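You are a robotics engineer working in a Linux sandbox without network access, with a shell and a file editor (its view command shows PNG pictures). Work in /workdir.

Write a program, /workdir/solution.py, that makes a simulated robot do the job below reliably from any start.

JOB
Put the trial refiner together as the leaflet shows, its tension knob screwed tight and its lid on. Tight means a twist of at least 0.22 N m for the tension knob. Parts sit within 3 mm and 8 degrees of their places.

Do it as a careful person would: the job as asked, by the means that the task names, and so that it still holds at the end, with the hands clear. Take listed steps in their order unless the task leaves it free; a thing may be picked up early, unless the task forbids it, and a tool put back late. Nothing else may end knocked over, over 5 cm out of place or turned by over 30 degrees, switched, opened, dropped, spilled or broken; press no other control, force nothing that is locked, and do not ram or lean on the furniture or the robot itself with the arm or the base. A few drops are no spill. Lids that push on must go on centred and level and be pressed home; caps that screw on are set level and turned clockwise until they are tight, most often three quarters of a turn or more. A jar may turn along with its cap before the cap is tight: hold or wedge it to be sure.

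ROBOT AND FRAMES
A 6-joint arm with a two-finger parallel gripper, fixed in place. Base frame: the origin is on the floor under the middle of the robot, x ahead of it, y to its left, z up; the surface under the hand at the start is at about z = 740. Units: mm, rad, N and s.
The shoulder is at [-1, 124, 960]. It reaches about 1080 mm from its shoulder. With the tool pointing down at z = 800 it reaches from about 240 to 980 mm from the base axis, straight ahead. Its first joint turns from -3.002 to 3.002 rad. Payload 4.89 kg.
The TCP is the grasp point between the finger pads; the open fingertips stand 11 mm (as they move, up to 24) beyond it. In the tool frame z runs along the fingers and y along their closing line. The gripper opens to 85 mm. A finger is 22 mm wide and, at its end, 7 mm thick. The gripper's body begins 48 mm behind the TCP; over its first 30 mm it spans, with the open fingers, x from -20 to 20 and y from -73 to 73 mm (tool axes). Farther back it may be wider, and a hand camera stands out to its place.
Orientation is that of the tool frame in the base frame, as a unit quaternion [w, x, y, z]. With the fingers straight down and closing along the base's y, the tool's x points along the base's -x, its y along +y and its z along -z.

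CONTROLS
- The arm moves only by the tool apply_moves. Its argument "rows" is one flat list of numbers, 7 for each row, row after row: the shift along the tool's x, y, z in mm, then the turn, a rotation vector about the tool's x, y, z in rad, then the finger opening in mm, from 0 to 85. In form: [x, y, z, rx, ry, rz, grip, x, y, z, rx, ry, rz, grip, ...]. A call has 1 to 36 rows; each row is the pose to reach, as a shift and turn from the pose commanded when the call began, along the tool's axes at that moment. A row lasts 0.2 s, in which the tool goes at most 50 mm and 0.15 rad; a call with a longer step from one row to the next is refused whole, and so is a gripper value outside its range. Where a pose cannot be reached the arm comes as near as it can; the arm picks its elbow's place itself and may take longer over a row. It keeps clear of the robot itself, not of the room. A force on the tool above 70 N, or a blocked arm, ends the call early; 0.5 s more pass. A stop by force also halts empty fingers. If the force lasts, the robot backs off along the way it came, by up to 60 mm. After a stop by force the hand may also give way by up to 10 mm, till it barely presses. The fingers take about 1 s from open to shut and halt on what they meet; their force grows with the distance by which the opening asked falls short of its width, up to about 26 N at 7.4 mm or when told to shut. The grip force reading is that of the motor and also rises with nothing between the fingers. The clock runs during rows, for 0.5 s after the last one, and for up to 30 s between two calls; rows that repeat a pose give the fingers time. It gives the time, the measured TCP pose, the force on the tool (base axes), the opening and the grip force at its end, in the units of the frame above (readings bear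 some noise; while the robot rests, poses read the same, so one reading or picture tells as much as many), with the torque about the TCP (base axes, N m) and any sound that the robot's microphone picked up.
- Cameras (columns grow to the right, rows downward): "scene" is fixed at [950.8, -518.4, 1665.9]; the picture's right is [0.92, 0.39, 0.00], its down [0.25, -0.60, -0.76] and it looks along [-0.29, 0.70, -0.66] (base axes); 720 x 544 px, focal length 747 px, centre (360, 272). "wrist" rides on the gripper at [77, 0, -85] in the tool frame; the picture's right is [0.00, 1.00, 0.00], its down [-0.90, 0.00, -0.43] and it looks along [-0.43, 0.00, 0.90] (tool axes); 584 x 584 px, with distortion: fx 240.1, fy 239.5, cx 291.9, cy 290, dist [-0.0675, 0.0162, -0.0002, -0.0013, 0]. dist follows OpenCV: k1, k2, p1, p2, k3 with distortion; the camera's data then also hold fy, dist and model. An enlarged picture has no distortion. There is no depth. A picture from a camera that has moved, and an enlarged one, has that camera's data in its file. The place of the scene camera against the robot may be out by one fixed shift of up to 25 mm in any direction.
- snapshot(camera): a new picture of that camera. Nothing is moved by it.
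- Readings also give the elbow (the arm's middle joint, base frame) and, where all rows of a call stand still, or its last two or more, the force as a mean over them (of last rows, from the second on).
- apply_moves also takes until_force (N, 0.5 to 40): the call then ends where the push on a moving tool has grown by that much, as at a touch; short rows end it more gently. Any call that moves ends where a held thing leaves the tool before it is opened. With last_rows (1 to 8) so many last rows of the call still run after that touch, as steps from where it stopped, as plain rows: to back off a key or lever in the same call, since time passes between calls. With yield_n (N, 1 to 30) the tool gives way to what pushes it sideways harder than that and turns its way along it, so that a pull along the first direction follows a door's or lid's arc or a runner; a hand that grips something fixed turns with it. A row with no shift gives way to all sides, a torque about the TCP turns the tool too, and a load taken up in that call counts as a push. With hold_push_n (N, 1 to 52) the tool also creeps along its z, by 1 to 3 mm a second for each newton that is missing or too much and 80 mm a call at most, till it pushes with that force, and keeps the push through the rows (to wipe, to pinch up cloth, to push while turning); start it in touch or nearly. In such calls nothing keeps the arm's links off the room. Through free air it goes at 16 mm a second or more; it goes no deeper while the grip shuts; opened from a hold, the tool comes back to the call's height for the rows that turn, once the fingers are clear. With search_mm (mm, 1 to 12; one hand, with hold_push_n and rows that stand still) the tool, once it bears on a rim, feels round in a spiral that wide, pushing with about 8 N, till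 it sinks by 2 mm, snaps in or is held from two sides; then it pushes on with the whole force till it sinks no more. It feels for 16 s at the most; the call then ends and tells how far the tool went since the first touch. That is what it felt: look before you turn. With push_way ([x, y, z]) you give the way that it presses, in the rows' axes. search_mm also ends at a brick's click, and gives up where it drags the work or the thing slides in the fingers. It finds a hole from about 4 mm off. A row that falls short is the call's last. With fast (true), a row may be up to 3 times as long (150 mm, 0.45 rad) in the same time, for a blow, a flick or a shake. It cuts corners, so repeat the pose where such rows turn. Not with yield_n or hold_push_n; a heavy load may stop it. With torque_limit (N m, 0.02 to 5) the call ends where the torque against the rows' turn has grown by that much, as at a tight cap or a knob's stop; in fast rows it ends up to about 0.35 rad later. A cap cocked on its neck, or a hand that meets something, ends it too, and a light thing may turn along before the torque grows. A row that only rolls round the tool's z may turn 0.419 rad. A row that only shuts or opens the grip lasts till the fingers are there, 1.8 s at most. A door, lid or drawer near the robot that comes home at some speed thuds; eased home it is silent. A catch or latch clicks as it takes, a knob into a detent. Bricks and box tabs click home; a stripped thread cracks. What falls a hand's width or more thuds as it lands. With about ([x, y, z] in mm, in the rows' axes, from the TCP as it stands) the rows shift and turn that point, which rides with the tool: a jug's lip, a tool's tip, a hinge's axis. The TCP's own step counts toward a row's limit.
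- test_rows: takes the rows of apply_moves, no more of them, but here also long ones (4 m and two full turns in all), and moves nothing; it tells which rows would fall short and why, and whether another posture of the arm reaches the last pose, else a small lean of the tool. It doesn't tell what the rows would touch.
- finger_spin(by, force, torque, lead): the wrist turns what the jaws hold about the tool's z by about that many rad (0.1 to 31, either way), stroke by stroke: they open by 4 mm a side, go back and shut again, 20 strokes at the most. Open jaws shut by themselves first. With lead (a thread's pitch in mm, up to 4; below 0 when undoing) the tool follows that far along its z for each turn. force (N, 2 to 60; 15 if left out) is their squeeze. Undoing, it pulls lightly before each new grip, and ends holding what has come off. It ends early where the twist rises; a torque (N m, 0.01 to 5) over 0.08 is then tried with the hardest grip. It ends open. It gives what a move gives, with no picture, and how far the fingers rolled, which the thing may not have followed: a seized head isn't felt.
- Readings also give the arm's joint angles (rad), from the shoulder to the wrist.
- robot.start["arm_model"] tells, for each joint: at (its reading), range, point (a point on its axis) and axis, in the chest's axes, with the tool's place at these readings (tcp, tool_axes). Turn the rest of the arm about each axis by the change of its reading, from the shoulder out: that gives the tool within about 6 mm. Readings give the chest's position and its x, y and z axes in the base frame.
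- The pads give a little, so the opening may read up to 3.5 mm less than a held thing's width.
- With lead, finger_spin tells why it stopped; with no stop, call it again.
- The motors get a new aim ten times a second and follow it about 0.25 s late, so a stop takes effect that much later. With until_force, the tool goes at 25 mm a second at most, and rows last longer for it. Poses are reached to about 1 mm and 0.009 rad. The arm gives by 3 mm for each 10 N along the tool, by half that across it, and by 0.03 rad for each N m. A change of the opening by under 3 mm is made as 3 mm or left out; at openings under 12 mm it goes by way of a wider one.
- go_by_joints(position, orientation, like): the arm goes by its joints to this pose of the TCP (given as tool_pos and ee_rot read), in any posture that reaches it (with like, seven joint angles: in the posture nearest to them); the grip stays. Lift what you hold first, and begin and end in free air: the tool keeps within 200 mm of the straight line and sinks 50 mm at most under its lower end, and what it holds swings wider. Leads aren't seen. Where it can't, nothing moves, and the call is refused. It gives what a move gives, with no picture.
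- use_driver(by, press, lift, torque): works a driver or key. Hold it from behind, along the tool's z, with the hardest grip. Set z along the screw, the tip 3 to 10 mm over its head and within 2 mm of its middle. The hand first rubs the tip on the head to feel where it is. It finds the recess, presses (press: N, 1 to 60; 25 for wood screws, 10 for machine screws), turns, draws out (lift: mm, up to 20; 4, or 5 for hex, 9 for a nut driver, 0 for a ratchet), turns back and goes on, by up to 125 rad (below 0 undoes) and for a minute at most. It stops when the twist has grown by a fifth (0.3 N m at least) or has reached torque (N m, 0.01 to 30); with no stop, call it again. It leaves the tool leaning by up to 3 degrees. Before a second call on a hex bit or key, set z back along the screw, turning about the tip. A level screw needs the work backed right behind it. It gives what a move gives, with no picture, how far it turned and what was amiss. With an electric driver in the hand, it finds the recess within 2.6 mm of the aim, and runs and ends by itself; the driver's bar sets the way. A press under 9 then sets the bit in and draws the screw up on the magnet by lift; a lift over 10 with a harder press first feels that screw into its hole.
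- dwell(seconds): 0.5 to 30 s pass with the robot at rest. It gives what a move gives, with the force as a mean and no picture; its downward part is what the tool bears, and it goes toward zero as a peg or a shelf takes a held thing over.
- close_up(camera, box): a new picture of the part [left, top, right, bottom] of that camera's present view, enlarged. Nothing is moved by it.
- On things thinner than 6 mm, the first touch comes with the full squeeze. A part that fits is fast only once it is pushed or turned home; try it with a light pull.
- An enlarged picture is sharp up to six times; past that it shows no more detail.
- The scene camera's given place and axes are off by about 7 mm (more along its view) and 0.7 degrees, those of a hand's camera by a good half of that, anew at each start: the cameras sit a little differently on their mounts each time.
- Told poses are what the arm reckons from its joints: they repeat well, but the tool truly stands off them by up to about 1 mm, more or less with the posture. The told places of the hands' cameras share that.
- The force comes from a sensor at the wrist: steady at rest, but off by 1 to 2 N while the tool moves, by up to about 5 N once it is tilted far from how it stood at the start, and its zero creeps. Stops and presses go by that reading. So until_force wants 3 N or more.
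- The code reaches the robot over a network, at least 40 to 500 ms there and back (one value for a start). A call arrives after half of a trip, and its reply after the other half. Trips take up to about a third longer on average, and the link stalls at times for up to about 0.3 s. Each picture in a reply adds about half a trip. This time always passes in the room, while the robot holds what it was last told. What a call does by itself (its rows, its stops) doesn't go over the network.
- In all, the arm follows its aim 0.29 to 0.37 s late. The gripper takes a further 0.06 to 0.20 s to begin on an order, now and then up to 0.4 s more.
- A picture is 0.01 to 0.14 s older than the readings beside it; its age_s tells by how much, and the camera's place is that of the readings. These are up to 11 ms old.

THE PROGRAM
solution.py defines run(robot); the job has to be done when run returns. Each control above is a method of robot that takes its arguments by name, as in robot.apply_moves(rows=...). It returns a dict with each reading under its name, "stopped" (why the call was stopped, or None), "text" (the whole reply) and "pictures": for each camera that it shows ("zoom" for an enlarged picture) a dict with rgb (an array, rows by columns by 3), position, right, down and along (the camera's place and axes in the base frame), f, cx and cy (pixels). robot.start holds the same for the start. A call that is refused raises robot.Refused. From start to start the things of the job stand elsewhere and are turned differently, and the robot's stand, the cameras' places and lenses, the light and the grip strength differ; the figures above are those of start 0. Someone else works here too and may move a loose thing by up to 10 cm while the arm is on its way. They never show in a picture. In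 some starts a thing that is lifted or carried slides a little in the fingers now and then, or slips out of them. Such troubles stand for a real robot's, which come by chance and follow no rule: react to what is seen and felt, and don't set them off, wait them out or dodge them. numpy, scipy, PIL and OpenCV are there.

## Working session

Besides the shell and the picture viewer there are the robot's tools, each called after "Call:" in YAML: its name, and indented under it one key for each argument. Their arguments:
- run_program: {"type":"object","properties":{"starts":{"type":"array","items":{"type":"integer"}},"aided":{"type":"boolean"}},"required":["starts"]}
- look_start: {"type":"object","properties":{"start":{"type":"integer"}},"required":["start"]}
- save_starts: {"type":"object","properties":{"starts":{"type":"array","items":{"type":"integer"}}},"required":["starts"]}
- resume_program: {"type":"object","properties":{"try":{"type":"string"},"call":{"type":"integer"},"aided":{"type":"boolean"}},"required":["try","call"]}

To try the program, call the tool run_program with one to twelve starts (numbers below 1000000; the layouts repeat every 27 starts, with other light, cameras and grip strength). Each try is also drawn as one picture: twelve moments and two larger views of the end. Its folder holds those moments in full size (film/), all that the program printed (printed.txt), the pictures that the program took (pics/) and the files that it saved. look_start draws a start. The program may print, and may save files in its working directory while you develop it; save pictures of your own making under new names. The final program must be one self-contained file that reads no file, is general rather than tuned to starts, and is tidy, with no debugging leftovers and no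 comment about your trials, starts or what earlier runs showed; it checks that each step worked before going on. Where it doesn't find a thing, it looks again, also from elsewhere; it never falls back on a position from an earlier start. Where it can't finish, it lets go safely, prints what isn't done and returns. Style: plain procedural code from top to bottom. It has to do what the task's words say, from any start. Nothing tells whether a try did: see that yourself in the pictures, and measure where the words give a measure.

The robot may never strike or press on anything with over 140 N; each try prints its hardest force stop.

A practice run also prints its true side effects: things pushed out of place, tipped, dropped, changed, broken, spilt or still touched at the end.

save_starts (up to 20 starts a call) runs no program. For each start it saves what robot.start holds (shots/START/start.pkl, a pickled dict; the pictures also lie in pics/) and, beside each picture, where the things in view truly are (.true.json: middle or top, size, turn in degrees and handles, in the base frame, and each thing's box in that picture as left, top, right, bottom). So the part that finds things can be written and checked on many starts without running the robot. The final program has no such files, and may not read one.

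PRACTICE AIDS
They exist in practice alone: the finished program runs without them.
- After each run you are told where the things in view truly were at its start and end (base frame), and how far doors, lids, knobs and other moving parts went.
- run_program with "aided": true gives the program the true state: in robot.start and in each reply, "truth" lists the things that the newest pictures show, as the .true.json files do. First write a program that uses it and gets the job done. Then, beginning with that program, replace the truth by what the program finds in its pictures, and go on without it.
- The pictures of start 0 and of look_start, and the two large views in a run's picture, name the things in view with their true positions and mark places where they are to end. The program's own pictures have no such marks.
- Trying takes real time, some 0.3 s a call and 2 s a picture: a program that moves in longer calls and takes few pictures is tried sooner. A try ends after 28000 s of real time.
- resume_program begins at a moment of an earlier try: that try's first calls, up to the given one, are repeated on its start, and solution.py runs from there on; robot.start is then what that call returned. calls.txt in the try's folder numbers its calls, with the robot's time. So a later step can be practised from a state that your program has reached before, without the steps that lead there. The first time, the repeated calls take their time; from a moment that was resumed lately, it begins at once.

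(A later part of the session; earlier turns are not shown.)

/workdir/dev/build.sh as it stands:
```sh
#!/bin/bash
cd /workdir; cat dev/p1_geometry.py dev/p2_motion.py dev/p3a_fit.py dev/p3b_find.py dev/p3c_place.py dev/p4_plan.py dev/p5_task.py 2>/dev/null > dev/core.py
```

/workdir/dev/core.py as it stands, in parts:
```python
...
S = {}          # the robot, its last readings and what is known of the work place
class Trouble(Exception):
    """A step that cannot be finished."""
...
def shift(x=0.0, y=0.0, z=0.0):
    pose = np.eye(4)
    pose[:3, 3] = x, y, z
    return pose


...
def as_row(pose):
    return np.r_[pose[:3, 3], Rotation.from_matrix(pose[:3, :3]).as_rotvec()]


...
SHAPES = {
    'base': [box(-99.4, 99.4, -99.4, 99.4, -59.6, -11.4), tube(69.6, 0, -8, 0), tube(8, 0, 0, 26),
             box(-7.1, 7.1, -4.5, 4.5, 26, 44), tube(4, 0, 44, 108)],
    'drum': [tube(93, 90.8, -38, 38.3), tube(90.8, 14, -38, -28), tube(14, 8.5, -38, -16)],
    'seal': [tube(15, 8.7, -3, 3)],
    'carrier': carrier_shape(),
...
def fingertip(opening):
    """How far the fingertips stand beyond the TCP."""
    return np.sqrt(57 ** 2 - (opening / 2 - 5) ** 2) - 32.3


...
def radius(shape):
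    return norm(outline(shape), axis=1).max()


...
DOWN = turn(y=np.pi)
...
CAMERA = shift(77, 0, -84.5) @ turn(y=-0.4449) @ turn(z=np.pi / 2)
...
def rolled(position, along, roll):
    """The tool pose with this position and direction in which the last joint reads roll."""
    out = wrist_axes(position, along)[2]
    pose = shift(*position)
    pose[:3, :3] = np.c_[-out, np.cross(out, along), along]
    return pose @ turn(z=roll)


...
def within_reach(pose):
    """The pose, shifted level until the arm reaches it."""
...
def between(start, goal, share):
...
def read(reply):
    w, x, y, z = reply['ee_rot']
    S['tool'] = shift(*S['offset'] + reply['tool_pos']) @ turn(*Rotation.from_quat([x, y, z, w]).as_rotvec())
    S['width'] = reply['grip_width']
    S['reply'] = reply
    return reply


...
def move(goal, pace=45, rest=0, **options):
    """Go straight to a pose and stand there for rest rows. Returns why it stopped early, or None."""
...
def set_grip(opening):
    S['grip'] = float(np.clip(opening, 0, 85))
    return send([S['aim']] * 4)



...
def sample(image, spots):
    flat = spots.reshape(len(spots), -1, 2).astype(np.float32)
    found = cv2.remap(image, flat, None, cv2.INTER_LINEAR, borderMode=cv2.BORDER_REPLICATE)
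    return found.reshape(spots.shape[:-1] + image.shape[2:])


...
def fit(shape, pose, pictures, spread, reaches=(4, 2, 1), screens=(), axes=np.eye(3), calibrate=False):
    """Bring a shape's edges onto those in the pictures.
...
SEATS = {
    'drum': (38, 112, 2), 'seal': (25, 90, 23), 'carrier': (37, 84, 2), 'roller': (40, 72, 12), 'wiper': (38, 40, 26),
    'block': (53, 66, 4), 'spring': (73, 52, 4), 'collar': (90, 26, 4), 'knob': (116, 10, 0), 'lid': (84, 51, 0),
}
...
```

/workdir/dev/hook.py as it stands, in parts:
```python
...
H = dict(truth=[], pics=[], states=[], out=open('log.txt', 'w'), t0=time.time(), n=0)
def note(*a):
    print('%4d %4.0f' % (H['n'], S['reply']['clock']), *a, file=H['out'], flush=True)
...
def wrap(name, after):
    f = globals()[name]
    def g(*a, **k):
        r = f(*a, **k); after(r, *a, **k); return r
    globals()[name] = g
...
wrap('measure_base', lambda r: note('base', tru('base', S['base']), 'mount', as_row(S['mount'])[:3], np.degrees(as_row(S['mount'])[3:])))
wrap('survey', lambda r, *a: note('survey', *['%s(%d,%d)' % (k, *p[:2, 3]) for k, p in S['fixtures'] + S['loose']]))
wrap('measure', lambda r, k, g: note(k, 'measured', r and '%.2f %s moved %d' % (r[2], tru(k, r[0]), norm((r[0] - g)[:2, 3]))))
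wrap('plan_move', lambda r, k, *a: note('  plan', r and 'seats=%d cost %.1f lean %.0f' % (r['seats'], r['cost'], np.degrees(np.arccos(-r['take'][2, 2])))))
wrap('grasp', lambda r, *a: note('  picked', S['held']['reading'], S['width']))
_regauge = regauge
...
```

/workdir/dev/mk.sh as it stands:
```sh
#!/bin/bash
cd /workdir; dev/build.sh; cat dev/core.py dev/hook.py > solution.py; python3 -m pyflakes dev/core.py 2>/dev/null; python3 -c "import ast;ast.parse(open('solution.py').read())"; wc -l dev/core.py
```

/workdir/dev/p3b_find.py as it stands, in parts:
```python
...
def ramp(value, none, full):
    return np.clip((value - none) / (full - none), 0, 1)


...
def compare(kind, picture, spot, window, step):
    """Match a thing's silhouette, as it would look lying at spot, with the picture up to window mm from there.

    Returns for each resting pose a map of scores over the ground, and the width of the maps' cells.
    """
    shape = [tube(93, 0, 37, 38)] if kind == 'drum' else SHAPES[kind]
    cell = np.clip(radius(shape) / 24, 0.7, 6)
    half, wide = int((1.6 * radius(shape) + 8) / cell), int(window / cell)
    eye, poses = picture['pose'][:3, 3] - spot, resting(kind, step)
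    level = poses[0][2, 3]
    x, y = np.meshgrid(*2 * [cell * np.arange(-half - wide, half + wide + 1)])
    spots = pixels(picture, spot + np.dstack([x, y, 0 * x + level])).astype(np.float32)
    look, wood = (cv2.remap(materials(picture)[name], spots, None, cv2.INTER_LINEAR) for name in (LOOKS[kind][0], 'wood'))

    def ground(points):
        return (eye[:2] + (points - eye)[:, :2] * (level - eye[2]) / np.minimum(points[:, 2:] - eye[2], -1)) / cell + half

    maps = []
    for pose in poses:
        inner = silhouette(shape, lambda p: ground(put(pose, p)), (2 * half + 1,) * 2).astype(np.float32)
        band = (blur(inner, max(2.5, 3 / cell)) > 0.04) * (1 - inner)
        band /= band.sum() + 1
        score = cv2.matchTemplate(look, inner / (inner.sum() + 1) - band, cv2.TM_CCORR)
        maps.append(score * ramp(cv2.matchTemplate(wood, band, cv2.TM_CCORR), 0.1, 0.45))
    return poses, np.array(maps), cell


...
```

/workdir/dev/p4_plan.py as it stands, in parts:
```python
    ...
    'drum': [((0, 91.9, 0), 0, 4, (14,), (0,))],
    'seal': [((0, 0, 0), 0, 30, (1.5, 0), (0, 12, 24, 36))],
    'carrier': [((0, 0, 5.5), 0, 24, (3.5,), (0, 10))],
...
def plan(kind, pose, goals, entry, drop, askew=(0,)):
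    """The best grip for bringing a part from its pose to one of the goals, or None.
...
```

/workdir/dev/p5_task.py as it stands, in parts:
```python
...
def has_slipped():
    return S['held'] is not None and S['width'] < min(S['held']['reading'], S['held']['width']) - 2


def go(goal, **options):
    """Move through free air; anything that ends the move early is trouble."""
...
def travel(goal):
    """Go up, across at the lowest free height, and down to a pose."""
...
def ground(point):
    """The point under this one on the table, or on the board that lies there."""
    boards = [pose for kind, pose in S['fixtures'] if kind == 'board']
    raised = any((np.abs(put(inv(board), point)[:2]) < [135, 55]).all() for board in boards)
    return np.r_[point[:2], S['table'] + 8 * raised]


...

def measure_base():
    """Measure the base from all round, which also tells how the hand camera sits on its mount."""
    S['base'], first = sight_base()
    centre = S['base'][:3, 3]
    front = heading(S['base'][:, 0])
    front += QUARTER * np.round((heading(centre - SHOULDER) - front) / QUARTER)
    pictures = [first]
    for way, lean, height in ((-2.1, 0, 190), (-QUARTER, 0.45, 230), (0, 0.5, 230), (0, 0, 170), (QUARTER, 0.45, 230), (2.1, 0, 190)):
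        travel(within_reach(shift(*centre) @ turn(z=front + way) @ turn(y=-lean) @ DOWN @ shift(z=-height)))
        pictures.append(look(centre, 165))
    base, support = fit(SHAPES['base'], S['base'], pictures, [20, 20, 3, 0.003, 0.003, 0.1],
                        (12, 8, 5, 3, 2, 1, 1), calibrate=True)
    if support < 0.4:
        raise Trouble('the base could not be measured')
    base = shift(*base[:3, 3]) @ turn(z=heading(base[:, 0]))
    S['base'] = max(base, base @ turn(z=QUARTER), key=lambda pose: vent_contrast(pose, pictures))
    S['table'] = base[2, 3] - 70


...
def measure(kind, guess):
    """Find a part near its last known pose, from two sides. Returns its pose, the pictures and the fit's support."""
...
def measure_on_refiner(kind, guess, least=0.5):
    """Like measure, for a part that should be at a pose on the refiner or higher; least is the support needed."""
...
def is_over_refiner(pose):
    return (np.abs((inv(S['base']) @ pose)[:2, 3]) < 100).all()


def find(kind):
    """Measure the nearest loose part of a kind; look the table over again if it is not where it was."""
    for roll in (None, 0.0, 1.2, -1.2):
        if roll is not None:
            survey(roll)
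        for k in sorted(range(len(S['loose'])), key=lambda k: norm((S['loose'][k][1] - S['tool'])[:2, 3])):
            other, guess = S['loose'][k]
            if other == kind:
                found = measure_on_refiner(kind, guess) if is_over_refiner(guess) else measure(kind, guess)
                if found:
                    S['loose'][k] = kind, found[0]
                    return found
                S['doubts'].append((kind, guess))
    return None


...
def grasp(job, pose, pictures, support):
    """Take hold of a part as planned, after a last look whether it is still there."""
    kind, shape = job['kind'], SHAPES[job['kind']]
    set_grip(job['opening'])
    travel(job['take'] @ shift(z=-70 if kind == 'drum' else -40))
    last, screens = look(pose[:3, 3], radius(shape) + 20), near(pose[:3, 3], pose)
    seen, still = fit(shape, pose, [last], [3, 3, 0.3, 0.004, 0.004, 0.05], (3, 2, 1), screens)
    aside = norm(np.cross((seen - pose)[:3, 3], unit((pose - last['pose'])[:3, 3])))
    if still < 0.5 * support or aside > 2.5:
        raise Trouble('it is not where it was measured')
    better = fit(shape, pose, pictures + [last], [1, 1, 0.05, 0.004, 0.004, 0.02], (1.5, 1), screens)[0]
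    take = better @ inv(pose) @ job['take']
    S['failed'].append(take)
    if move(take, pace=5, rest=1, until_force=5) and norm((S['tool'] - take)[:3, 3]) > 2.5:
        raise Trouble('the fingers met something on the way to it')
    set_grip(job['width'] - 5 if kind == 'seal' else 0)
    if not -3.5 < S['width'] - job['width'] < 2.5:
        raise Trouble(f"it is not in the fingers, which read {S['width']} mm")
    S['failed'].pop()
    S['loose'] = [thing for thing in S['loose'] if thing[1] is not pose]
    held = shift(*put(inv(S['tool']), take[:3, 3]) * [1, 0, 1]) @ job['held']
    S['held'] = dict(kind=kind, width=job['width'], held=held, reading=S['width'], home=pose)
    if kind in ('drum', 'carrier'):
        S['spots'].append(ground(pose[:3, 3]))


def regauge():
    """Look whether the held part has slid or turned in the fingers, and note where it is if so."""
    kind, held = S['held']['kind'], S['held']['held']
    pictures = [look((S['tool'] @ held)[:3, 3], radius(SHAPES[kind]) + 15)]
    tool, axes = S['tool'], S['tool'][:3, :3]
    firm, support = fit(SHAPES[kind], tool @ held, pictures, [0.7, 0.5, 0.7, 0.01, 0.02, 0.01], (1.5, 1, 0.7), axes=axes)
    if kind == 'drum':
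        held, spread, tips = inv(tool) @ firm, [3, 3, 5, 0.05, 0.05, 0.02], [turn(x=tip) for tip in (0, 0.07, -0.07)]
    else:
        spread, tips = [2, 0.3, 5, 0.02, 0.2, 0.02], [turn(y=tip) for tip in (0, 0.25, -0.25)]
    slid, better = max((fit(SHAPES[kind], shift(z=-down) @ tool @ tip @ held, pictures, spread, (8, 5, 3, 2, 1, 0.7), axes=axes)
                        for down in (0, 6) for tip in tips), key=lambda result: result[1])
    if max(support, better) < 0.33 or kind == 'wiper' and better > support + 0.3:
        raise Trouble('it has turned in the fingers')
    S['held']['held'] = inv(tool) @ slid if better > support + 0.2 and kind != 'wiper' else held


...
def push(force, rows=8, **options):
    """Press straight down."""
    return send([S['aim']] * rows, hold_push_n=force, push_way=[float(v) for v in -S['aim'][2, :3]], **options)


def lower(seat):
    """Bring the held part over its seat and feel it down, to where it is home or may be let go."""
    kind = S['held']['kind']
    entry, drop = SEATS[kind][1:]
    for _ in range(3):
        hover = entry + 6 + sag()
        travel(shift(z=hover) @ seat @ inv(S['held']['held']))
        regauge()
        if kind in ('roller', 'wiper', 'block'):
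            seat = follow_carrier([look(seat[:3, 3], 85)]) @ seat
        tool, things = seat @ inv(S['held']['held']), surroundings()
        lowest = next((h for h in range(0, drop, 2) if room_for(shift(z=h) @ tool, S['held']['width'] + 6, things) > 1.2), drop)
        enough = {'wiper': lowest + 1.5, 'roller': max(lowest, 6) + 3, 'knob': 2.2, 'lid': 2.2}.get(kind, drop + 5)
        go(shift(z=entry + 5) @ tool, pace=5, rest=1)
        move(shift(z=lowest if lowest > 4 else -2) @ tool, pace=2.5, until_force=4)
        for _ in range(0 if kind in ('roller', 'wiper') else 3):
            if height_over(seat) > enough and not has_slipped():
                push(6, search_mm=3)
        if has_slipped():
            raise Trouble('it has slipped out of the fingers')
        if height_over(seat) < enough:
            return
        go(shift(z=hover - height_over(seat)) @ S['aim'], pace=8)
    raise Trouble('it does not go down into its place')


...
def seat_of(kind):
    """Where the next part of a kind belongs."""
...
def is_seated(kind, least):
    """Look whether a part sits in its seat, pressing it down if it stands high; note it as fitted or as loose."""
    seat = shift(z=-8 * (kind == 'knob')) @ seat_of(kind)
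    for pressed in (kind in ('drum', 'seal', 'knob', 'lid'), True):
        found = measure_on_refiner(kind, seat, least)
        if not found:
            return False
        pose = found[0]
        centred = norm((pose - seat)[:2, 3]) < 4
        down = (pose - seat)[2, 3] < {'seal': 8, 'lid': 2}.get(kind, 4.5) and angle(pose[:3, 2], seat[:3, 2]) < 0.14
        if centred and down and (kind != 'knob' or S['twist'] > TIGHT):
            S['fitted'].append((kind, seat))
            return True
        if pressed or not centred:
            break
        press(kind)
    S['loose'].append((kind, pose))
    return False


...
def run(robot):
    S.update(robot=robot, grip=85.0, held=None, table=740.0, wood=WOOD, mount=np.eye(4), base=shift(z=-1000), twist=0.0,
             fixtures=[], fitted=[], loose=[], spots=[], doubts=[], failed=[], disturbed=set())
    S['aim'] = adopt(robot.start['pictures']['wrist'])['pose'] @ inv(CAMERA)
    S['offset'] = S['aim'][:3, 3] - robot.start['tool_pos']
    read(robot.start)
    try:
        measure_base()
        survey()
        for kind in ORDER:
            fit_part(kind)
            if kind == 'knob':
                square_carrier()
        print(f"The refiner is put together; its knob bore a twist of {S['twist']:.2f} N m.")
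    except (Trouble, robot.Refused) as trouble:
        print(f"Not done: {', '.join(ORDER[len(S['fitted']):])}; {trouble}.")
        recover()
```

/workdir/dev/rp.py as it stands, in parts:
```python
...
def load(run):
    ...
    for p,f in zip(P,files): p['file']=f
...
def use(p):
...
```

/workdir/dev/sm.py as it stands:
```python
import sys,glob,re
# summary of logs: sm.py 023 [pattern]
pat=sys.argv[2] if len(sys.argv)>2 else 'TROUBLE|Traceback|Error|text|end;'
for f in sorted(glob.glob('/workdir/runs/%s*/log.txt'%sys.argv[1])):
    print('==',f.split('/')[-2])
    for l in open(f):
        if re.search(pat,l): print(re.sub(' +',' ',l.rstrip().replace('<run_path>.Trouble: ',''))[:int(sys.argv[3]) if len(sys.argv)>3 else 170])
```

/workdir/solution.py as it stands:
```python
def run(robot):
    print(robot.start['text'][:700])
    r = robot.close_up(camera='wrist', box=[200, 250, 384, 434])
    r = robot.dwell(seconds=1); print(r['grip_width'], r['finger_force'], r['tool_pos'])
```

```bash
cd /workdir/dev; python3 - <<'E'
def sub(f,a,b):
    s=open(f).read(); assert s.count(a)==1,(f,a,s.count(a)); open(f,'w').write(s.replace(a,b))
f='p5_task.py'
sub(f,"S['width'] < min(S['held']['reading'], S['held']['width']) - 2","S['width'] < max(1.3, S['held']['width'] - 4.5)")
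sub(f,"held=held, reading=S['width'], home=pose)","held=held, home=pose)")
sub('hook.py',"S['held']['reading'], S['width']","S['width']")
sub(f,"set_grip(job['width'] - 5 if kind == 'seal' else 0)","set_grip(job['width'] - 6 if kind == 'seal' else 0)")
sub('p4_plan.py',"0, 30, (1.5, 0), (0, 12, 24, 36))","0, 30, (2, 0.5), (0, 12, 24, 36))")
sub(f,'''    """Take hold of a part as planned, after a last look whether it is still there."""
''','''    """Take hold of a part as planned, after a last look whether it is still there.

    A part that the last look misses twice in the same place is only hidden from it.
    """
''')
sub(f,'''    if still < 0.5 * support or aside > 2.5:
        raise Trouble('it is not where it was measured')
    better = fit(shape, pose, pictures + [last], [1,''','''    if still > 0.5 * support and aside < 2.5:
        pictures = pictures + [last]
    elif norm((pose - S['missed'])[:3, 3]) > 3:
        S['missed'] = pose
        raise Trouble('it is not where it was measured')
    better = fit(shape, pose, pictures, [1,''')
sub(f,"twist=0.0,\n             fixtures=[],","twist=0.0,\n             missed=np.eye(4), fixtures=[],")
sub(f,"{'wiper': lowest + 1.5,","{'wiper': drop + 1.5,")
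sub(f,'''    held = S['held']
    if held and not has_slipped():
        try:
''','''    held = S['held']
    set_grip(S['grip'])
    if held and S['width'] > S['grip'] + 1.3:
        held['width'] = S['width']
        try:
''')
sub(f,'''def measure_base():
    """Measure the base from all round, which also tells how the hand camera sits on its mount."""''','''def feel_platter():
    """The platter's height, as the fingertips feel it beside the spindle."""
    tool = rolled(S['base'][:3, 3], DOWN[:3, 2], 0) @ shift(-45, 0, -fingertip(0))
    set_grip(0)
    travel(shift(z=12) @ tool)
    move(shift(z=-5) @ tool, pace=1.5, until_force=4)
    push(5, 12)
    level = S['tool'][2, 3] - fingertip(0) + 0.2
    go(shift(z=130) @ tool, pace=20)
    return level


def measure_base():
    """Measure the base from all round and by touch, which also tells how the hand camera sits on its mount."""''')
sub(f,'''    base, support = fit(SHAPES['base'], S['base'], pictures, [20, 20, 3, 0.003, 0.003, 0.1],
                        (12, 8, 5, 3, 2, 1, 1), calibrate=True)
    if support < 0.4:
        raise Trouble('the base could not be measured')
''','''    S['base'], support = fit(SHAPES['base'], S['base'], pictures, [20, 20, 3, 0.003, 0.003, 0.1],
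                             (12, 8, 5, 3, 2, 1, 1), calibrate=True)
    if support < 0.4:
        raise Trouble('the base could not be measured')
    base = fit(SHAPES['base'], shift(z=feel_platter() - S['base'][2, 3]) @ S['base'], pictures,
               [5, 5, 0.001, 0.003, 0.003, 0.02], (3, 2, 1, 1), calibrate=True)[0]
''')
sub(f,'''    """The point under this one on the table, or on the board that lies there."""
''','''    """The point under this one on the table, or on the board or the drum's floor if one of them is there."""
    if S['fitted'] and norm((point - S['base'][:3, 3])[:2]) < 91:
        return np.r_[point[:2], S['base'][2, 3] + 10]
''')
sub('p3b_find.py','''        maps.append(score * ramp(cv2.matchTemplate(wood, band, cv2.TM_CCORR), 0.1, 0.45))
''','''        surround = cv2.matchTemplate(wood, band, cv2.TM_CCORR) if spot[2] < S['table'] + 20 else 1
        maps.append(np.float32(score * ramp(surround, 0.1, 0.45)))
''')
sub(f,'''                found = measure_on_refiner(kind, guess) if is_over_refiner(guess) else measure(kind, guess)
''','''                raised = is_over_refiner(guess) and guess[2, 3] > S['base'][2, 3] + 18
                found = measure_on_refiner(kind, guess) if raised else measure(kind, guess)
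''')
sub(f,'''        if not found:
            return False
        pose = found[0]
''','''        if not found:
            if kind == 'seal':
                S['loose'].append((kind, shift(*ground(seat[:3, 3]))))
            return False
        pose = found[0]
''')
sub('hook.py',"wrap('survey',","wrap('feel_platter', lambda r: note('felt %.1f' % (r - S['base'][2, 3]), 'mount', as_row(S['mount'])[:3]))\nwrap('survey',")
E
./mk.sh; cat > t23.py <<'E'
from rp import *
for r,d in (('145',-1.5),('152',-.9),('153',.4)):
    A=load('029_start'+r); P=[use(a) for a in A if a['label']=='measure_base']; first=[use(a) for a in A if a['label']=='sight_base'][-1]; P=[first]+P
    use([a for a in A if a['label']=='measure_base'][0]); S['mount']=np.eye(4)
    B,s=fit(SHAPES['base'],S['base'],P,[20,20,3,.003,.003,.1],(12,8,5,3,2,1,1),calibrate=True); m0=S['mount'].copy()
    B2,s2=fit(SHAPES['base'],shift(z=d)@B,P,[5,5,.001,.003,.003,.02],(3,2,1,1),calibrate=True)
    print(r,s,s2,(B2-B)[:3,3],as_row(CAMERA@S['mount']@inv(m0)@inv(CAMERA))*[1,1,1,57,57,57])
A=load('029_start145'); use([a for a in A if a['n']>110][0]); S['fitted']=S['fitted'][:1]; S['failed']=[]
for rr in (30,40,50,60,68,75):
    o=[]
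    for t in (0,1.5,3,4.5):
        pose=shift(*S['base'][:3,3])@shift(rr*np.cos(t),rr*np.sin(t),13); j=plan('seal',pose,[seat_of('seal')],90,23)
        o.append(j and (round(j['cost'],1),round(np.degrees(np.arccos(min(1,-j['take'][2,2]))))))
    print(rr,o)
E
python3 t23.py 2>&1 | sed 's/np.float64//g'
```

```text
1324 dev/core.py
145 0.7229988 0.6641955 [-0.01  0.03 -1.5 ] [ 0.1  -0.    1.56 -0.    0.   -0.09]
152 0.6674964 0.6449208 [ 0.   -0.02 -0.9 ] [-0.08  0.03  0.78  0.01  0.06  0.  ]
153 0.75912327 0.75424004 [-0.02  0.01  0.4 ] [-0.1   0.   -0.4   0.    0.01 -0.04]
30 [((3.0), 0), ((3.1), 0), ((3.1), 0), ((3.1), 0)]
40 [((5.7), 12), ((5.7), 12), ((5.9), 12), ((5.6), 12)]
50 [None, None, None, None]
60 [None, None, None, None]
68 [None, None, None, None]
75 [None, None, None, None]
```

```bash
cd /workdir/dev; cat > hook_drop.py <<'E'

import random
_lower = lower
def lower(seat):
    kind = S['held']['kind']
    if 'drops' not in H:
        H['rng'] = R = random.Random(int(abs(S['base'][0, 3]) * 1000))
        H['drops'] = R.sample(['knob', 'spring', 'block'], 2) + R.sample(['seal', 'collar', 'wiper', 'roller', 'carrier', 'lid', 'drum'], 2)
        note('DROPS', H['drops'])
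    if kind in H['drops']:
        H['drops'].remove(kind)
        goal = shift(z=SEATS[kind][1] + 16) @ seat @ inv(S['held']['held'])
        start = within_reach(shift(z=goal[2, 3] - S['aim'][2, 3]) @ S['aim'])
        far = 150 + radius(SHAPES[kind])
        shares = [s for s in np.linspace(0, .9, 10) if s == 0 or norm((between(start, goal, s) @ S['held']['held'] - seat)[:2, 3]) > far]
        travel(shift(x=36, z=-50) @ goal if kind == 'seal' else between(start, goal, H['rng'].choice(shares)))
        g = S['grip']; set_grip(S['width'] + 12); set_grip(g)
        raise Trouble('FORCED DROP')
    _lower(seat)
_measure = measure
def measure(kind, guess):
    r = _measure(kind, guess)
    if not r: note('   truth', [(t['centre'], t['tilt']) for t in H['truth'] if t['name'].endswith(kind)], 'guess', guess[:3, 3])
    return r
E
./mk.sh; cat hook_drop.py >> ../solution.py
```

```text
1324 dev/core.py
```

Call:
run_program:
  starts: [163,164,165,166,167,169,170,171,174,175]
  aided: true

```text
start 163: the program ran to its end; ended at 1008 s after 404 calls; force stops 0; side effects: none; picture: runs/032_start163/film.png
truly, at the start (base frame, mm): trial refiner base middle [418.0, -414.0, 829.0], turned -44.0 degrees; refiner drum middle [517.0, -173.0, 778.0], turned -130.0 degrees; spindle seal middle [607.0, 38.0, 743.0], turned -89.0 degrees; stone carrier middle [174.0, -456.0, 749.0], turned -135.0 degrees; granite roller middle [393.0, -685.0, 770.0], turned 111.0 degrees; drum wiper middle [86.0, -633.0, 746.0], turned -44.0 degrees; granite roller middle [269.0, -825.0, 770.0], turned 171.0 degrees; drum wiper middle [56.0, -558.0, 746.0], turned 109.0 degrees; pressure block middle [60.0, -708.0, 747.0], turned 6.0 degrees; tension spring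 middle [752.0, -234.0, 753.0], turned -94.0 degrees; spring collar middle [94.0, -792.0, 744.0], turned 24.0 degrees; drum lid middle [647.0, -343.0, 754.0], turned -135.0 degrees; tension knob middle [789.0, -400.0, 755.0], turned 98.0 degrees
truly, at the end (base frame, mm): trial refiner base middle [418.0, -414.0, 829.0], turned -44.0 degrees; refiner drum middle [419.0, -414.0, 848.0], turned -158.0 degrees; stone carrier middle [419.0, -413.0, 847.0], turned -45.0 degrees; granite roller middle [386.0, -380.0, 850.0], turned 135.0 degrees; drum wiper middle [461.0, -370.0, 848.0], turned 135.0 degrees; granite roller middle [451.0, -444.0, 850.0], turned 135.0 degrees; drum wiper middle [377.0, -455.0, 848.0], turned -44.0 degrees; pressure block middle [419.0, -413.0, 863.0], turned 135.0 degrees; tension spring middle [585.0, -326.0, 762.0], turned -101.0 degrees; spring collar middle [94.0, -792.0, 744.0], turned 24.0 degrees; drum lid middle [647.0, -343.0, 754.0], turned -135.0 degrees; tension knob middle [789.0, -400.0, 755.0], turned 98.0 degrees; leaflet middle [626.0, -671.0, 873.0], turned -137.0 degrees
The carrier: FORCED DROP.
The wiper: FORCED DROP.
The spring: FORCED DROP.
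The spring: there is no way to take it.
The spring: there is no way to take it.
The spring: there is no way to take it.
The spring: there is no way to take it.
The spring: there is no way to take it.
The spring: there is no way to take it.
The spring: there is no way to take it.
The spring: there is no way to take it.
The spring: there is no way to take it.
Not done: spring, collar, knob, lid; the spring could not be found or fitted.

start 164: the program ran to its end; ended at 1214 s after 531 calls; force stops 0; side effects: none; picture: runs/032_start164/film.png
truly, at the start (base frame, mm): trial refiner base middle [552.0, -422.0, 829.0], turned -127.0 degrees; refiner drum middle [646.0, -179.0, 778.0], turned -134.0 degrees; spindle seal middle [744.0, -89.0, 743.0], turned 75.0 degrees; stone carrier middle [313.0, -518.0, 749.0], turned -129.0 degrees; granite roller middle [562.0, -654.0, 770.0], turned -69.0 degrees; drum wiper middle [158.0, -629.0, 746.0], turned -61.0 degrees; granite roller middle [460.0, -767.0, 770.0], turned -63.0 degrees; drum wiper middle [514.0, -845.0, 746.0], turned -94.0 degrees; pressure block middle [242.0, -841.0, 747.0], turned 17.0 degrees; tension spring middle [829.0, -69.0, 753.0], turned 79.0 degrees; spring collar middle [67.0, -629.0, 744.0], turned -64.0 degrees; drum lid middle [816.0, -346.0, 754.0], turned -135.0 degrees; tension knob middle [882.0, -222.0, 755.0], turned -104.0 degrees
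truly, at the end (base frame, mm): trial refiner base middle [552.0, -422.0, 829.0], turned -127.0 degrees; refiner drum middle [552.0, -423.0, 848.0], turned -155.0 degrees; stone carrier middle [552.0, -423.0, 847.0], turned -126.0 degrees; granite roller middle [579.0, -387.0, 850.0], turned -127.0 degrees; drum wiper middle [599.0, -458.0, 848.0], turned -127.0 degrees; granite roller middle [525.0, -460.0, 850.0], turned -128.0 degrees; drum wiper middle [504.0, -388.0, 848.0], turned -127.0 degrees; pressure block middle [226.0, -540.0, 752.0], turned -23.0 degrees; tension spring middle [829.0, -69.0, 753.0], turned 79.0 degrees; drum lid middle [816.0, -346.0, 754.0], turned -135.0 degrees; tension knob middle [882.0, -222.0, 755.0], turned -104.0 degrees; draining board middle [403.0, -672.0, 752.0], turned -135.0 degrees
The carrier: FORCED DROP.
The roller: FORCED DROP.
The block: FORCED DROP.
The block: it is not in the fingers, which read 14.0 mm.
The block: it is not where it was measured.
Not done: block, spring, collar, knob, lid; the block could not be found or fitted.

start 165: the program ran to its end; ended at 1273 s after 481 calls; force stops 0; side effects: none; picture: runs/032_start165/film.png
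truly, at the start (base frame, mm): trial refiner base middle [672.0, -372.0, 829.0], turned -135.0 degrees; refiner drum middle [558.0, -172.0, 778.0], turned -144.0 degrees; spindle seal middle [732.0, -110.0, 743.0], turned -92.0 degrees; stone carrier middle [289.0, -402.0, 749.0], turned -149.0 degrees; granite roller middle [514.0, -539.0, 778.0], turned 51.0 degrees; drum wiper middle [152.0, -673.0, 746.0], turned 139.0 degrees; granite roller middle [477.0, -747.0, 770.0], turned 180.0 degrees; drum wiper middle [479.0, -424.0, 746.0], turned -110.0 degrees; pressure block middle [191.0, -548.0, 747.0], turned -84.0 degrees; tension spring middle [656.0, -45.0, 753.0], turned 92.0 degrees; spring collar middle [241.0, -642.0, 744.0], turned -58.0 degrees; drum lid middle [923.0, -276.0, 754.0], turned 59.0 degrees; tension knob middle [811.0, 51.0, 755.0], turned -65.0 degrees; draining board middle [403.0, -601.0, 752.0], turned -135.0 degrees
truly, at the end (base frame, mm): trial refiner base middle [672.0, -372.0, 829.0], turned -135.0 degrees; refiner drum middle [672.0, -372.0, 848.0], turned -143.0 degrees; spindle seal middle [672.0, -372.0, 835.0], turned -116.0 degrees; stone carrier middle [671.0, -372.0, 847.0], turned 44.0 degrees; granite roller middle [702.0, -341.0, 850.0], turned -136.0 degrees; drum wiper middle [713.0, -415.0, 848.0], turned 46.0 degrees; granite roller middle [640.0, -404.0, 850.0], turned 44.0 degrees; drum wiper middle [631.0, -331.0, 848.0], turned -136.0 degrees; pressure block middle [672.0, -372.0, 863.0], turned 44.0 degrees; tension spring middle [672.0, -372.0, 883.0], turned -25.0 degrees; spring collar middle [672.0, -372.0, 899.0], turned -25.0 degrees; drum lid middle [672.0, -372.0, 894.0], turned 45.0 degrees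; tension knob middle [672.0, -372.0, 918.0], turned 154.0 degrees; leaflet middle [774.0, -619.0, 873.0], turned -139.0 degrees
The drum: FORCED DROP.
The carrier: FORCED DROP.
The spring: FORCED DROP.
The knob: FORCED DROP.
The refiner is put together; its knob bore a twist of 0.37 N m.

start 166: the program ran to its end; ended at 1295 s after 521 calls; force stops 0; side effects: trial knob on the floor; picture: runs/032_start166/film.png
truly, at the start (base frame, mm): trial refiner base middle [759.0, -75.0, 829.0], turned -97.0 degrees; refiner drum middle [675.0, 186.0, 778.0], turned -86.0 degrees; spindle seal middle [657.0, 381.0, 743.0], turned -27.0 degrees; stone carrier middle [679.0, -294.0, 749.0], turned -92.0 degrees; granite roller middle [937.0, -20.0, 770.0], turned 15.0 degrees; drum wiper middle [807.0, -312.0, 754.0], turned 99.0 degrees; granite roller middle [761.0, -448.0, 770.0], turned -23.0 degrees; drum wiper middle [960.0, -296.0, 746.0], turned -13.0 degrees; pressure block middle [648.0, -510.0, 747.0], turned 6.0 degrees; tension spring middle [579.0, 378.0, 753.0], turned 65.0 degrees; spring collar middle [573.0, -435.0, 744.0], turned 173.0 degrees; drum lid middle [895.0, 184.0, 754.0], turned -87.0 degrees; tension knob middle [821.0, 391.0, 755.0], turned -1.0 degrees
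truly, at the end (base frame, mm): trial refiner base middle [759.0, -75.0, 829.0], turned -97.0 degrees; refiner drum middle [758.0, -76.0, 848.0], turned -109.0 degrees; stone carrier middle [758.0, -75.0, 847.0], turned -96.0 degrees; granite roller middle [762.0, -30.0, 850.0], turned 84.0 degrees; drum wiper middle [700.0, -68.0, 848.0], turned -96.0 degrees; granite roller middle [754.0, -118.0, 850.0], turned -96.0 degrees; drum wiper middle [818.0, -80.0, 848.0], turned -97.0 degrees; pressure block middle [758.0, -75.0, 863.0], turned -96.0 degrees; tension spring middle [759.0, -75.0, 883.0], turned 12.0 degrees; spring collar middle [758.0, -75.0, 900.0], turned -165.0 degrees; drum lid middle [895.0, 184.0, 754.0], turned -87.0 degrees; draining board middle [860.0, -340.0, 752.0], turned -90.0 degrees
The seal: FORCED DROP.
The block: FORCED DROP.
The knob: FORCED DROP.
Not done: knob, lid; the knob could not be found or fitted.

start 167: the program ran to its end; ended at 817 s after 362 calls; force stops 0; side effects: none; picture: runs/032_start167/film.png
truly, at the start (base frame, mm): trial refiner base middle [463.0, 533.0, 829.0], turned -48.0 degrees; refiner drum middle [241.0, 642.0, 778.0], turned -39.0 degrees; spindle seal middle [92.0, 846.0, 743.0], turned -70.0 degrees; stone carrier middle [543.0, 324.0, 749.0], turned -49.0 degrees; granite roller middle [660.0, 484.0, 778.0], turned -45.0 degrees; drum wiper middle [697.0, 245.0, 746.0], turned -167.0 degrees; granite roller middle [653.0, 608.0, 770.0], turned 155.0 degrees; drum wiper middle [676.0, 370.0, 749.0], turned 45.0 degrees; pressure block middle [787.0, 190.0, 747.0], turned -101.0 degrees; tension spring middle [57.0, 750.0, 753.0], turned 59.0 degrees; spring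 collar middle [602.0, 203.0, 744.0], turned -152.0 degrees; drum lid middle [412.0, 797.0, 754.0], turned -49.0 degrees; tension knob middle [201.0, 906.0, 755.0], turned 122.0 degrees
truly, at the end (base frame, mm): trial refiner base middle [463.0, 533.0, 829.0], turned -48.0 degrees; refiner drum middle [463.0, 533.0, 848.0], turned -71.0 degrees; spindle seal middle [463.0, 533.0, 835.0], turned -119.0 degrees; stone carrier middle [463.0, 534.0, 847.0], turned -46.0 degrees; granite roller middle [494.0, 502.0, 850.0], turned -47.0 degrees; drum wiper middle [567.0, 442.0, 746.0], turned -152.0 degrees; granite roller middle [431.0, 566.0, 850.0], turned -47.0 degrees; drum wiper middle [693.0, 195.0, 746.0], turned 25.0 degrees; pressure block middle [787.0, 190.0, 747.0], turned -101.0 degrees; spring collar middle [602.0, 203.0, 744.0], turned -152.0 degrees; drum lid middle [412.0, 797.0, 754.0], turned -49.0 degrees; draining board middle [742.0, 403.0, 752.0], turned -45.0 degrees
The drum: it is not where it was measured.
The seal: it has slipped out of the fingers.
The carrier: FORCED DROP.
The wiper: FORCED DROP.
The wiper: the fingers met something on the way to it.
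The wiper: the fingers met something on the way to it.
The wiper: the fingers met something on the way to it.
The wiper: the fingers met something on the way to it.
The wiper: the fingers met something on the way to it.
The wiper: the fingers met something on the way to it.
The wiper: the fingers met something on the way to it.
The wiper: it has slipped out of the fingers.
The wiper: there is no way to take it.
Not done: wiper, wiper, block, spring, collar, knob, lid; the wiper could not be found or fitted.

start 169: the program ran to its end; ended at 968 s after 393 calls; force stops 0; side effects: none; picture: runs/032_start169/film.png
truly, at the start (base frame, mm): trial refiner base middle [869.0, 7.0, 829.0], turned 95.0 degrees; refiner drum middle [657.0, 237.0, 778.0], turned 180.0 degrees; spindle seal middle [673.0, 395.0, 743.0], turned 56.0 degrees; stone carrier middle [656.0, -180.0, 749.0], turned 171.0 degrees; granite roller middle [1024.0, -450.0, 770.0], turned -148.0 degrees; drum wiper middle [961.0, -180.0, 746.0], turned -110.0 degrees; granite roller middle [1027.0, -332.0, 770.0], turned -84.0 degrees; drum wiper middle [586.0, -342.0, 746.0], turned 172.0 degrees; pressure block middle [657.0, -361.0, 747.0], turned -109.0 degrees; tension spring middle [759.0, 360.0, 753.0], turned 37.0 degrees; spring collar middle [814.0, -518.0, 744.0], turned -123.0 degrees; drum lid middle [893.0, 313.0, 754.0], turned 98.0 degrees; tension knob middle [643.0, 505.0, 755.0], turned -175.0 degrees
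truly, at the end (base frame, mm): trial refiner base middle [869.0, 7.0, 829.0], turned 95.0 degrees; refiner drum middle [869.0, 8.0, 848.0], turned 168.0 degrees; stone carrier middle [868.0, 7.0, 847.0], turned 95.0 degrees; granite roller middle [873.0, -39.0, 850.0], turned -85.0 degrees; drum wiper middle [809.0, 1.0, 848.0], turned -84.0 degrees; granite roller middle [864.0, 52.0, 850.0], turned -86.0 degrees; drum wiper middle [927.0, 13.0, 848.0], turned -84.0 degrees; pressure block middle [680.0, -328.0, 752.0], turned -91.0 degrees; tension spring middle [759.0, 360.0, 753.0], turned 37.0 degrees; spring collar middle [814.0, -518.0, 744.0], turned -123.0 degrees; drum lid middle [893.0, 313.0, 754.0], turned 98.0 degrees; tension knob middle [643.0, 505.0, 755.0], turned -175.0 degrees; draining board middle [860.0, -290.0, 752.0], turned -90.0 degrees
The drum: FORCED DROP.
The carrier: FORCED DROP.
The block: FORCED DROP.
Not done: block, spring, collar, knob, lid; the block could not be found or fitted.

start 170: the program ran to its end; ended at 1150 s after 477 calls; force stops 0; side effects: none; picture: runs/032_start170/film.png
truly, at the start (base frame, mm): trial refiner base middle [483.0, -384.0, 829.0], turned -45.0 degrees; refiner drum middle [554.0, -119.0, 778.0], turned -130.0 degrees; spindle seal middle [619.0, 55.0, 743.0], turned 144.0 degrees; stone carrier middle [226.0, -419.0, 749.0], turned -135.0 degrees; granite roller middle [107.0, -486.0, 770.0], turned 49.0 degrees; drum wiper middle [401.0, -686.0, 746.0], turned -156.0 degrees; granite roller middle [207.0, -745.0, 770.0], turned 39.0 degrees; drum wiper middle [234.0, -613.0, 752.0], turned -9.0 degrees; pressure block middle [148.0, -595.0, 747.0], turned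 -22.0 degrees; tension spring middle [707.0, -83.0, 753.0], turned -118.0 degrees; spring collar middle [76.0, -606.0, 744.0], turned 82.0 degrees; drum lid middle [689.0, -293.0, 754.0], turned 135.0 degrees; tension knob middle [894.0, -221.0, 755.0], turned 160.0 degrees; draining board middle [332.0, -601.0, 752.0], turned -135.0 degrees
truly, at the end (base frame, mm): trial refiner base middle [483.0, -384.0, 829.0], turned -45.0 degrees; refiner drum middle [484.0, -384.0, 848.0], turned -154.0 degrees; stone carrier middle [483.0, -384.0, 847.0], turned -46.0 degrees; granite roller middle [452.0, -352.0, 850.0], turned 135.0 degrees; drum wiper middle [441.0, -424.0, 848.0], turned -46.0 degrees; granite roller middle [514.0, -414.0, 850.0], turned 134.0 degrees; drum wiper middle [525.0, -343.0, 848.0], turned -45.0 degrees; pressure block middle [483.0, -385.0, 863.0], turned -44.0 degrees; tension spring middle [483.0, -385.0, 883.0], turned -173.0 degrees; spring collar middle [483.0, -384.0, 900.0], turned 127.0 degrees; drum lid middle [689.0, -293.0, 754.0], turned 135.0 degrees; tension knob middle [876.0, -296.0, 755.0], turned 163.0 degrees; leaflet middle [705.0, -628.0, 873.0], turned -142.0 degrees
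The drum: it is not where it was measured.
The drum: FORCED DROP.
The seal: it has slipped out of the fingers.
The wiper: it does not go down into its place.
The spring: FORCED DROP.
The knob: FORCED DROP.
The knob: there is no way to take it.
The knob: there is no way to take it.
The knob: there is no way to take it.
The knob: there is no way to take it.
The knob: there is no way to take it.
The knob: there is no way to take it.
The knob: there is no way to take it.
The knob: there is no way to take it.
The knob: there is no way to take it.
Not done: knob, lid; the knob could not be found or fitted.

start 171: the program ran to its end; ended at 1075 s after 463 calls; force stops 0; side effects: none; picture: runs/032_start171/film.png
truly, at the start (base frame, mm): trial refiner base middle [516.0, 526.0, 829.0], turned -39.0 degrees; refiner drum middle [305.0, 628.0, 778.0], turned -134.0 degrees; spindle seal middle [277.0, 463.0, 743.0], turned 145.0 degrees; stone carrier middle [573.0, 241.0, 749.0], turned -109.0 degrees; granite roller middle [677.0, 609.0, 770.0], turned -158.0 degrees; drum wiper middle [838.0, 444.0, 746.0], turned -137.0 degrees; granite roller middle [767.0, 31.0, 770.0], turned 149.0 degrees; drum wiper middle [750.0, 535.0, 746.0], turned 153.0 degrees; pressure block middle [792.0, 143.0, 747.0], turned 2.0 degrees; tension spring middle [476.0, 698.0, 753.0], turned -11.0 degrees; spring collar middle [658.0, 367.0, 744.0], turned -40.0 degrees; drum lid middle [495.0, 881.0, 754.0], turned 57.0 degrees; tension knob middle [306.0, 909.0, 755.0], turned 12.0 degrees
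truly, at the end (base frame, mm): trial refiner base middle [516.0, 526.0, 829.0], turned -39.0 degrees; refiner drum middle [516.0, 526.0, 848.0], turned -157.0 degrees; stone carrier middle [517.0, 525.0, 847.0], turned 139.0 degrees; drum wiper middle [554.0, 569.0, 848.0], turned 139.0 degrees; granite roller middle [550.0, 497.0, 850.0], turned 139.0 degrees; drum lid middle [495.0, 881.0, 754.0], turned 57.0 degrees; tension knob middle [520.0, 180.0, 755.0], turned 61.0 degrees; draining board middle [778.0, 368.0, 752.0], turned -45.0 degrees
The drum: it is not where it was measured.
The block: FORCED DROP.
The collar: FORCED DROP.
The knob: FORCED DROP.
The knob: there is no way to take it.
The knob: there is no way to take it.
The knob: there is no way to take it.
The knob: there is no way to take it.
The knob: there is no way to take it.
The knob: there is no way to take it.
The knob: there is no way to take it.
The knob: there is no way to take it.
Not done: knob, lid; the knob could not be found or fitted.

start 174: the program ran to its end; ended at 1220 s after 531 calls; force stops 0; side effects: none; picture: runs/032_start174/film.png
truly, at the start (base frame, mm): trial refiner base middle [589.0, 490.0, 829.0], turned -54.0 degrees; refiner drum middle [362.0, 597.0, 778.0], turned -42.0 degrees; spindle seal middle [225.0, 859.0, 743.0], turned -26.0 degrees; stone carrier middle [671.0, 262.0, 749.0], turned -32.0 degrees; granite roller middle [846.0, 511.0, 770.0], turned 39.0 degrees; drum wiper middle [861.0, 292.0, 754.0], turned 150.0 degrees; granite roller middle [884.0, 177.0, 770.0], turned -155.0 degrees; drum wiper middle [895.0, 401.0, 754.0], turned -64.0 degrees; pressure block middle [790.0, 161.0, 747.0], turned 87.0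 degrees; tension spring middle [369.0, 814.0, 753.0], turned 91.0 degrees; spring collar middle [838.0, 218.0, 744.0], turned 154.0 degrees; drum lid middle [529.0, 766.0, 754.0], turned -36.0 degrees; tension knob middle [267.0, 715.0, 755.0], turned 142.0 degrees
truly, at the end (base frame, mm): trial refiner base middle [588.0, 490.0, 829.0], turned -54.0 degrees; refiner drum middle [589.0, 489.0, 848.0], turned -65.0 degrees; stone carrier middle [588.0, 490.0, 847.0], turned -55.0 degrees; granite roller middle [564.0, 526.0, 850.0], turned -54.0 degrees; drum wiper middle [540.0, 456.0, 848.0], turned -56.0 degrees; granite roller middle [613.0, 454.0, 850.0], turned 126.0 degrees; drum wiper middle [637.0, 524.0, 848.0], turned 125.0 degrees; pressure block middle [589.0, 490.0, 863.0], turned -55.0 degrees; tension spring middle [589.0, 489.0, 883.0], turned 59.0 degrees; spring collar middle [589.0, 489.0, 900.0], turned -165.0 degrees; drum lid middle [529.0, 766.0, 754.0], turned -36.0 degrees; tension knob middle [640.0, 686.0, 755.0], turned -109.0 degrees; leaflet middle [932.0, 683.0, 873.0], turned -43.0 degrees
The roller: FORCED DROP.
The wiper: FORCED DROP.
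The block: FORCED DROP.
The knob: FORCED DROP.
The knob: there is no way to take it.
The knob: there is no way to take it.
The knob: there is no way to take it.
The knob: there is no way to take it.
The knob: there is no way to take it.
The knob: there is no way to take it.
The knob: there is no way to take it.
The knob: there is no way to take it.
The knob: there is no way to take it.
Not done: knob, lid; the knob could not be found or fitted.

start 175: the program ran to its end; ended at 1122 s after 494 calls; force stops 0; side effects: none; picture: runs/032_start175/film.png
truly, at the start (base frame, mm): trial refiner base middle [606.0, 523.0, 829.0], turned -48.0 degrees; refiner drum middle [340.0, 570.0, 778.0], turned -49.0 degrees; spindle seal middle [469.0, 421.0, 743.0], turned -102.0 degrees; stone carrier middle [709.0, 158.0, 749.0], turned -74.0 degrees; granite roller middle [789.0, 403.0, 778.0], turned -151.0 degrees; drum wiper middle [518.0, 353.0, 746.0], turned -97.0 degrees; granite roller middle [932.0, 380.0, 770.0], turned 97.0 degrees; drum wiper middle [685.0, 377.0, 754.0], turned -68.0 degrees; pressure block middle [992.0, 283.0, 747.0], turned 135.0 degrees; tension spring middle [348.0, 753.0, 753.0], turned -62.0 degrees; spring collar middle [827.0, 51.0, 744.0], turned 139.0 degrees; drum lid middle [484.0, 718.0, 754.0], turned -45.0 degrees; tension knob middle [153.0, 771.0, 755.0], turned 66.0 degrees
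truly, at the end (base frame, mm): trial refiner base middle [606.0, 523.0, 829.0], turned -48.0 degrees; refiner drum middle [606.0, 523.0, 848.0], turned -68.0 degrees; stone carrier middle [606.0, 524.0, 847.0], turned -50.0 degrees; granite roller middle [576.0, 558.0, 850.0], turned 130.0 degrees; drum wiper middle [562.0, 487.0, 848.0], turned -50.0 degrees; granite roller middle [635.0, 490.0, 850.0], turned -51.0 degrees; drum wiper middle [650.0, 562.0, 848.0], turned -50.0 degrees; pressure block middle [606.0, 524.0, 863.0], turned 130.0 degrees; tension spring middle [606.0, 524.0, 883.0], turned -161.0 degrees; spring collar middle [606.0, 523.0, 900.0], turned -175.0 degrees; drum lid middle [484.0, 718.0, 754.0], turned -45.0 degrees; tension knob middle [340.0, 688.0, 755.0], turned -52.0 degrees
The wiper: FORCED DROP.
The spring: FORCED DROP.
The collar: FORCED DROP.
The knob: FORCED DROP.
The knob: there is no way to take it.
The knob: there is no way to take it.
The knob: there is no way to take it.
The knob: there is no way to take it.
The knob: there is no way to take it.
The knob: there is no way to take it.
The knob: there is no way to take it.
The knob: there is no way to take it.
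The knob: there is no way to take it.
Not done: knob, lid; the knob could not be found or fitted.
```

```bash
cd /workdir; python3 dev/sm.py 032 'felt' 100 | tr '\n' ' ' | sed 's/== 032_start/\n/g'; echo; for f in runs/032*/log.txt; do grep -B1 "pressed carrier" $f | grep pushed | awk '{printf "%s ", $4}'; done; echo; python3 - <<'E'
import glob,re
for f in sorted(glob.glob('runs/032*/log.txt')):
    L=open(f).read().split('\n'); out=[]
    for i,l in enumerate(L):
        if 'FORCED' in l:
            nxt=[x for x in L[i+1:i+8] if 'measured' in x][:1]
            out+= [re.sub(' +',' ',x.split(None,2)[2]).replace('measured','').replace('dyaw','y') for x in nxt]
    print(f[14:17],' | '.join(out))
E
```

```text
163  24 49 felt 0.2 mount [1.3 1.5 2.1] 
164  24 46 felt 0.2 mount [-6.3 -1. 5.7] 
165  24 46 felt 0.2 mount [ 1.6 1.2 -2.9] 
166  24 50 felt -1.2 mount [ 4.6 6.8 -2.5] 
167  24 45 felt 0.0 mount [2.8 0.1 3.9] 
169  24 53 felt 0.2 mount [-3.2 0.5 7.1] 
170  24 50 felt 0.2 mount [-4.7 1.8 0.9] 
171  24 46 felt -0.9 mount [ 3.7 1.5 -5.6] 
174  24 45 felt -0.9 mount [-2.9 1.2 -0.3] 
175  24 46 felt -0.6 mount [-3.9 3. 4.6] 
70.6 70.4 70.4 70.7 70.3 70.1 70.5 70.6 70.4 70.7 
163 carrier  0.78 err [ 1.5 -0.3 -0.5] y 0 tilt 0/0 moved 0 | wiper  0.78 err [ 1.2 0.9 -0.4] y -0 tilt 81/81 moved 27 | spring  None
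164 carrier  0.76 err [-0.9 -1.4 0.1] y 0 tilt 0/0 moved 0 | roller  None | block  None
165 drum  0.74 err [ 1.3 -0.3 0.5] y 0 tilt 0/0 moved 6 | carrier  0.86 err [1.4 0.3 0.5] y 0 tilt 0/0 moved 0 | spring  0.60 err [2.2 0.6 1.5] y 0 tilt 90/90 moved 25 | knob  0.69 err [1.3 1.1 1. ] y -3 tilt 90/90 moved 46
166 seal  0.97 err [ 0.8 -0.2 -0.9] y 0 tilt 0/0 moved 35 | block  None | knob  None
167 carrier  0.81 err [ 1.1 -0.2 -0.1] y -1 tilt 0/0 moved 3 | wiper  0.82 err [0.7 0.2 0. ] y -1 tilt 81/81 moved 1
169 drum  0.75 err [-1. -0.2 -0.7] y -0 tilt 0/0 moved 7 | carrier  0.87 err [-0.5 0.6 -0.7] y 0 tilt 0/0 moved 2 | block  None
170 drum  0.70 err [-0.6 -1. -0.3] y 0 tilt 0/0 moved 1 | spring  0.63 err [-0. -1.5 -0.3] y -0 tilt 0/0 moved 0 | knob  0.49 err [ 0.3 -1.6 -0.3] y 4 tilt 180/180 moved 78
171 block  0.59 err [ 0. 0.1 -0.7] y -1 tilt 0/180 moved 60 | collar  0.84 err [-0.3 -0.8 -0.7] y 0 tilt 0/0 moved 10 | knob  0.51 err [-0.6 -0.6 -0.7] y 2 tilt 180/180 moved 101
174 roller  0.63 err [ 0.5 -1.1 -1. ] y -0 tilt 90/28 moved 60 | wiper  None | block  0.58 err [ 0.1 -0.6 -1. ] y -0 tilt 0/180 moved 123 | knob  None
175 wiper  None | spring  0.50 err [-0.2 -0.8 -0. ] y -0 tilt 90/90 moved 30 | collar  0.69 err [-0.9 -1.1 -1. ] y -0 tilt 0/0 moved 1 | knob  None
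```

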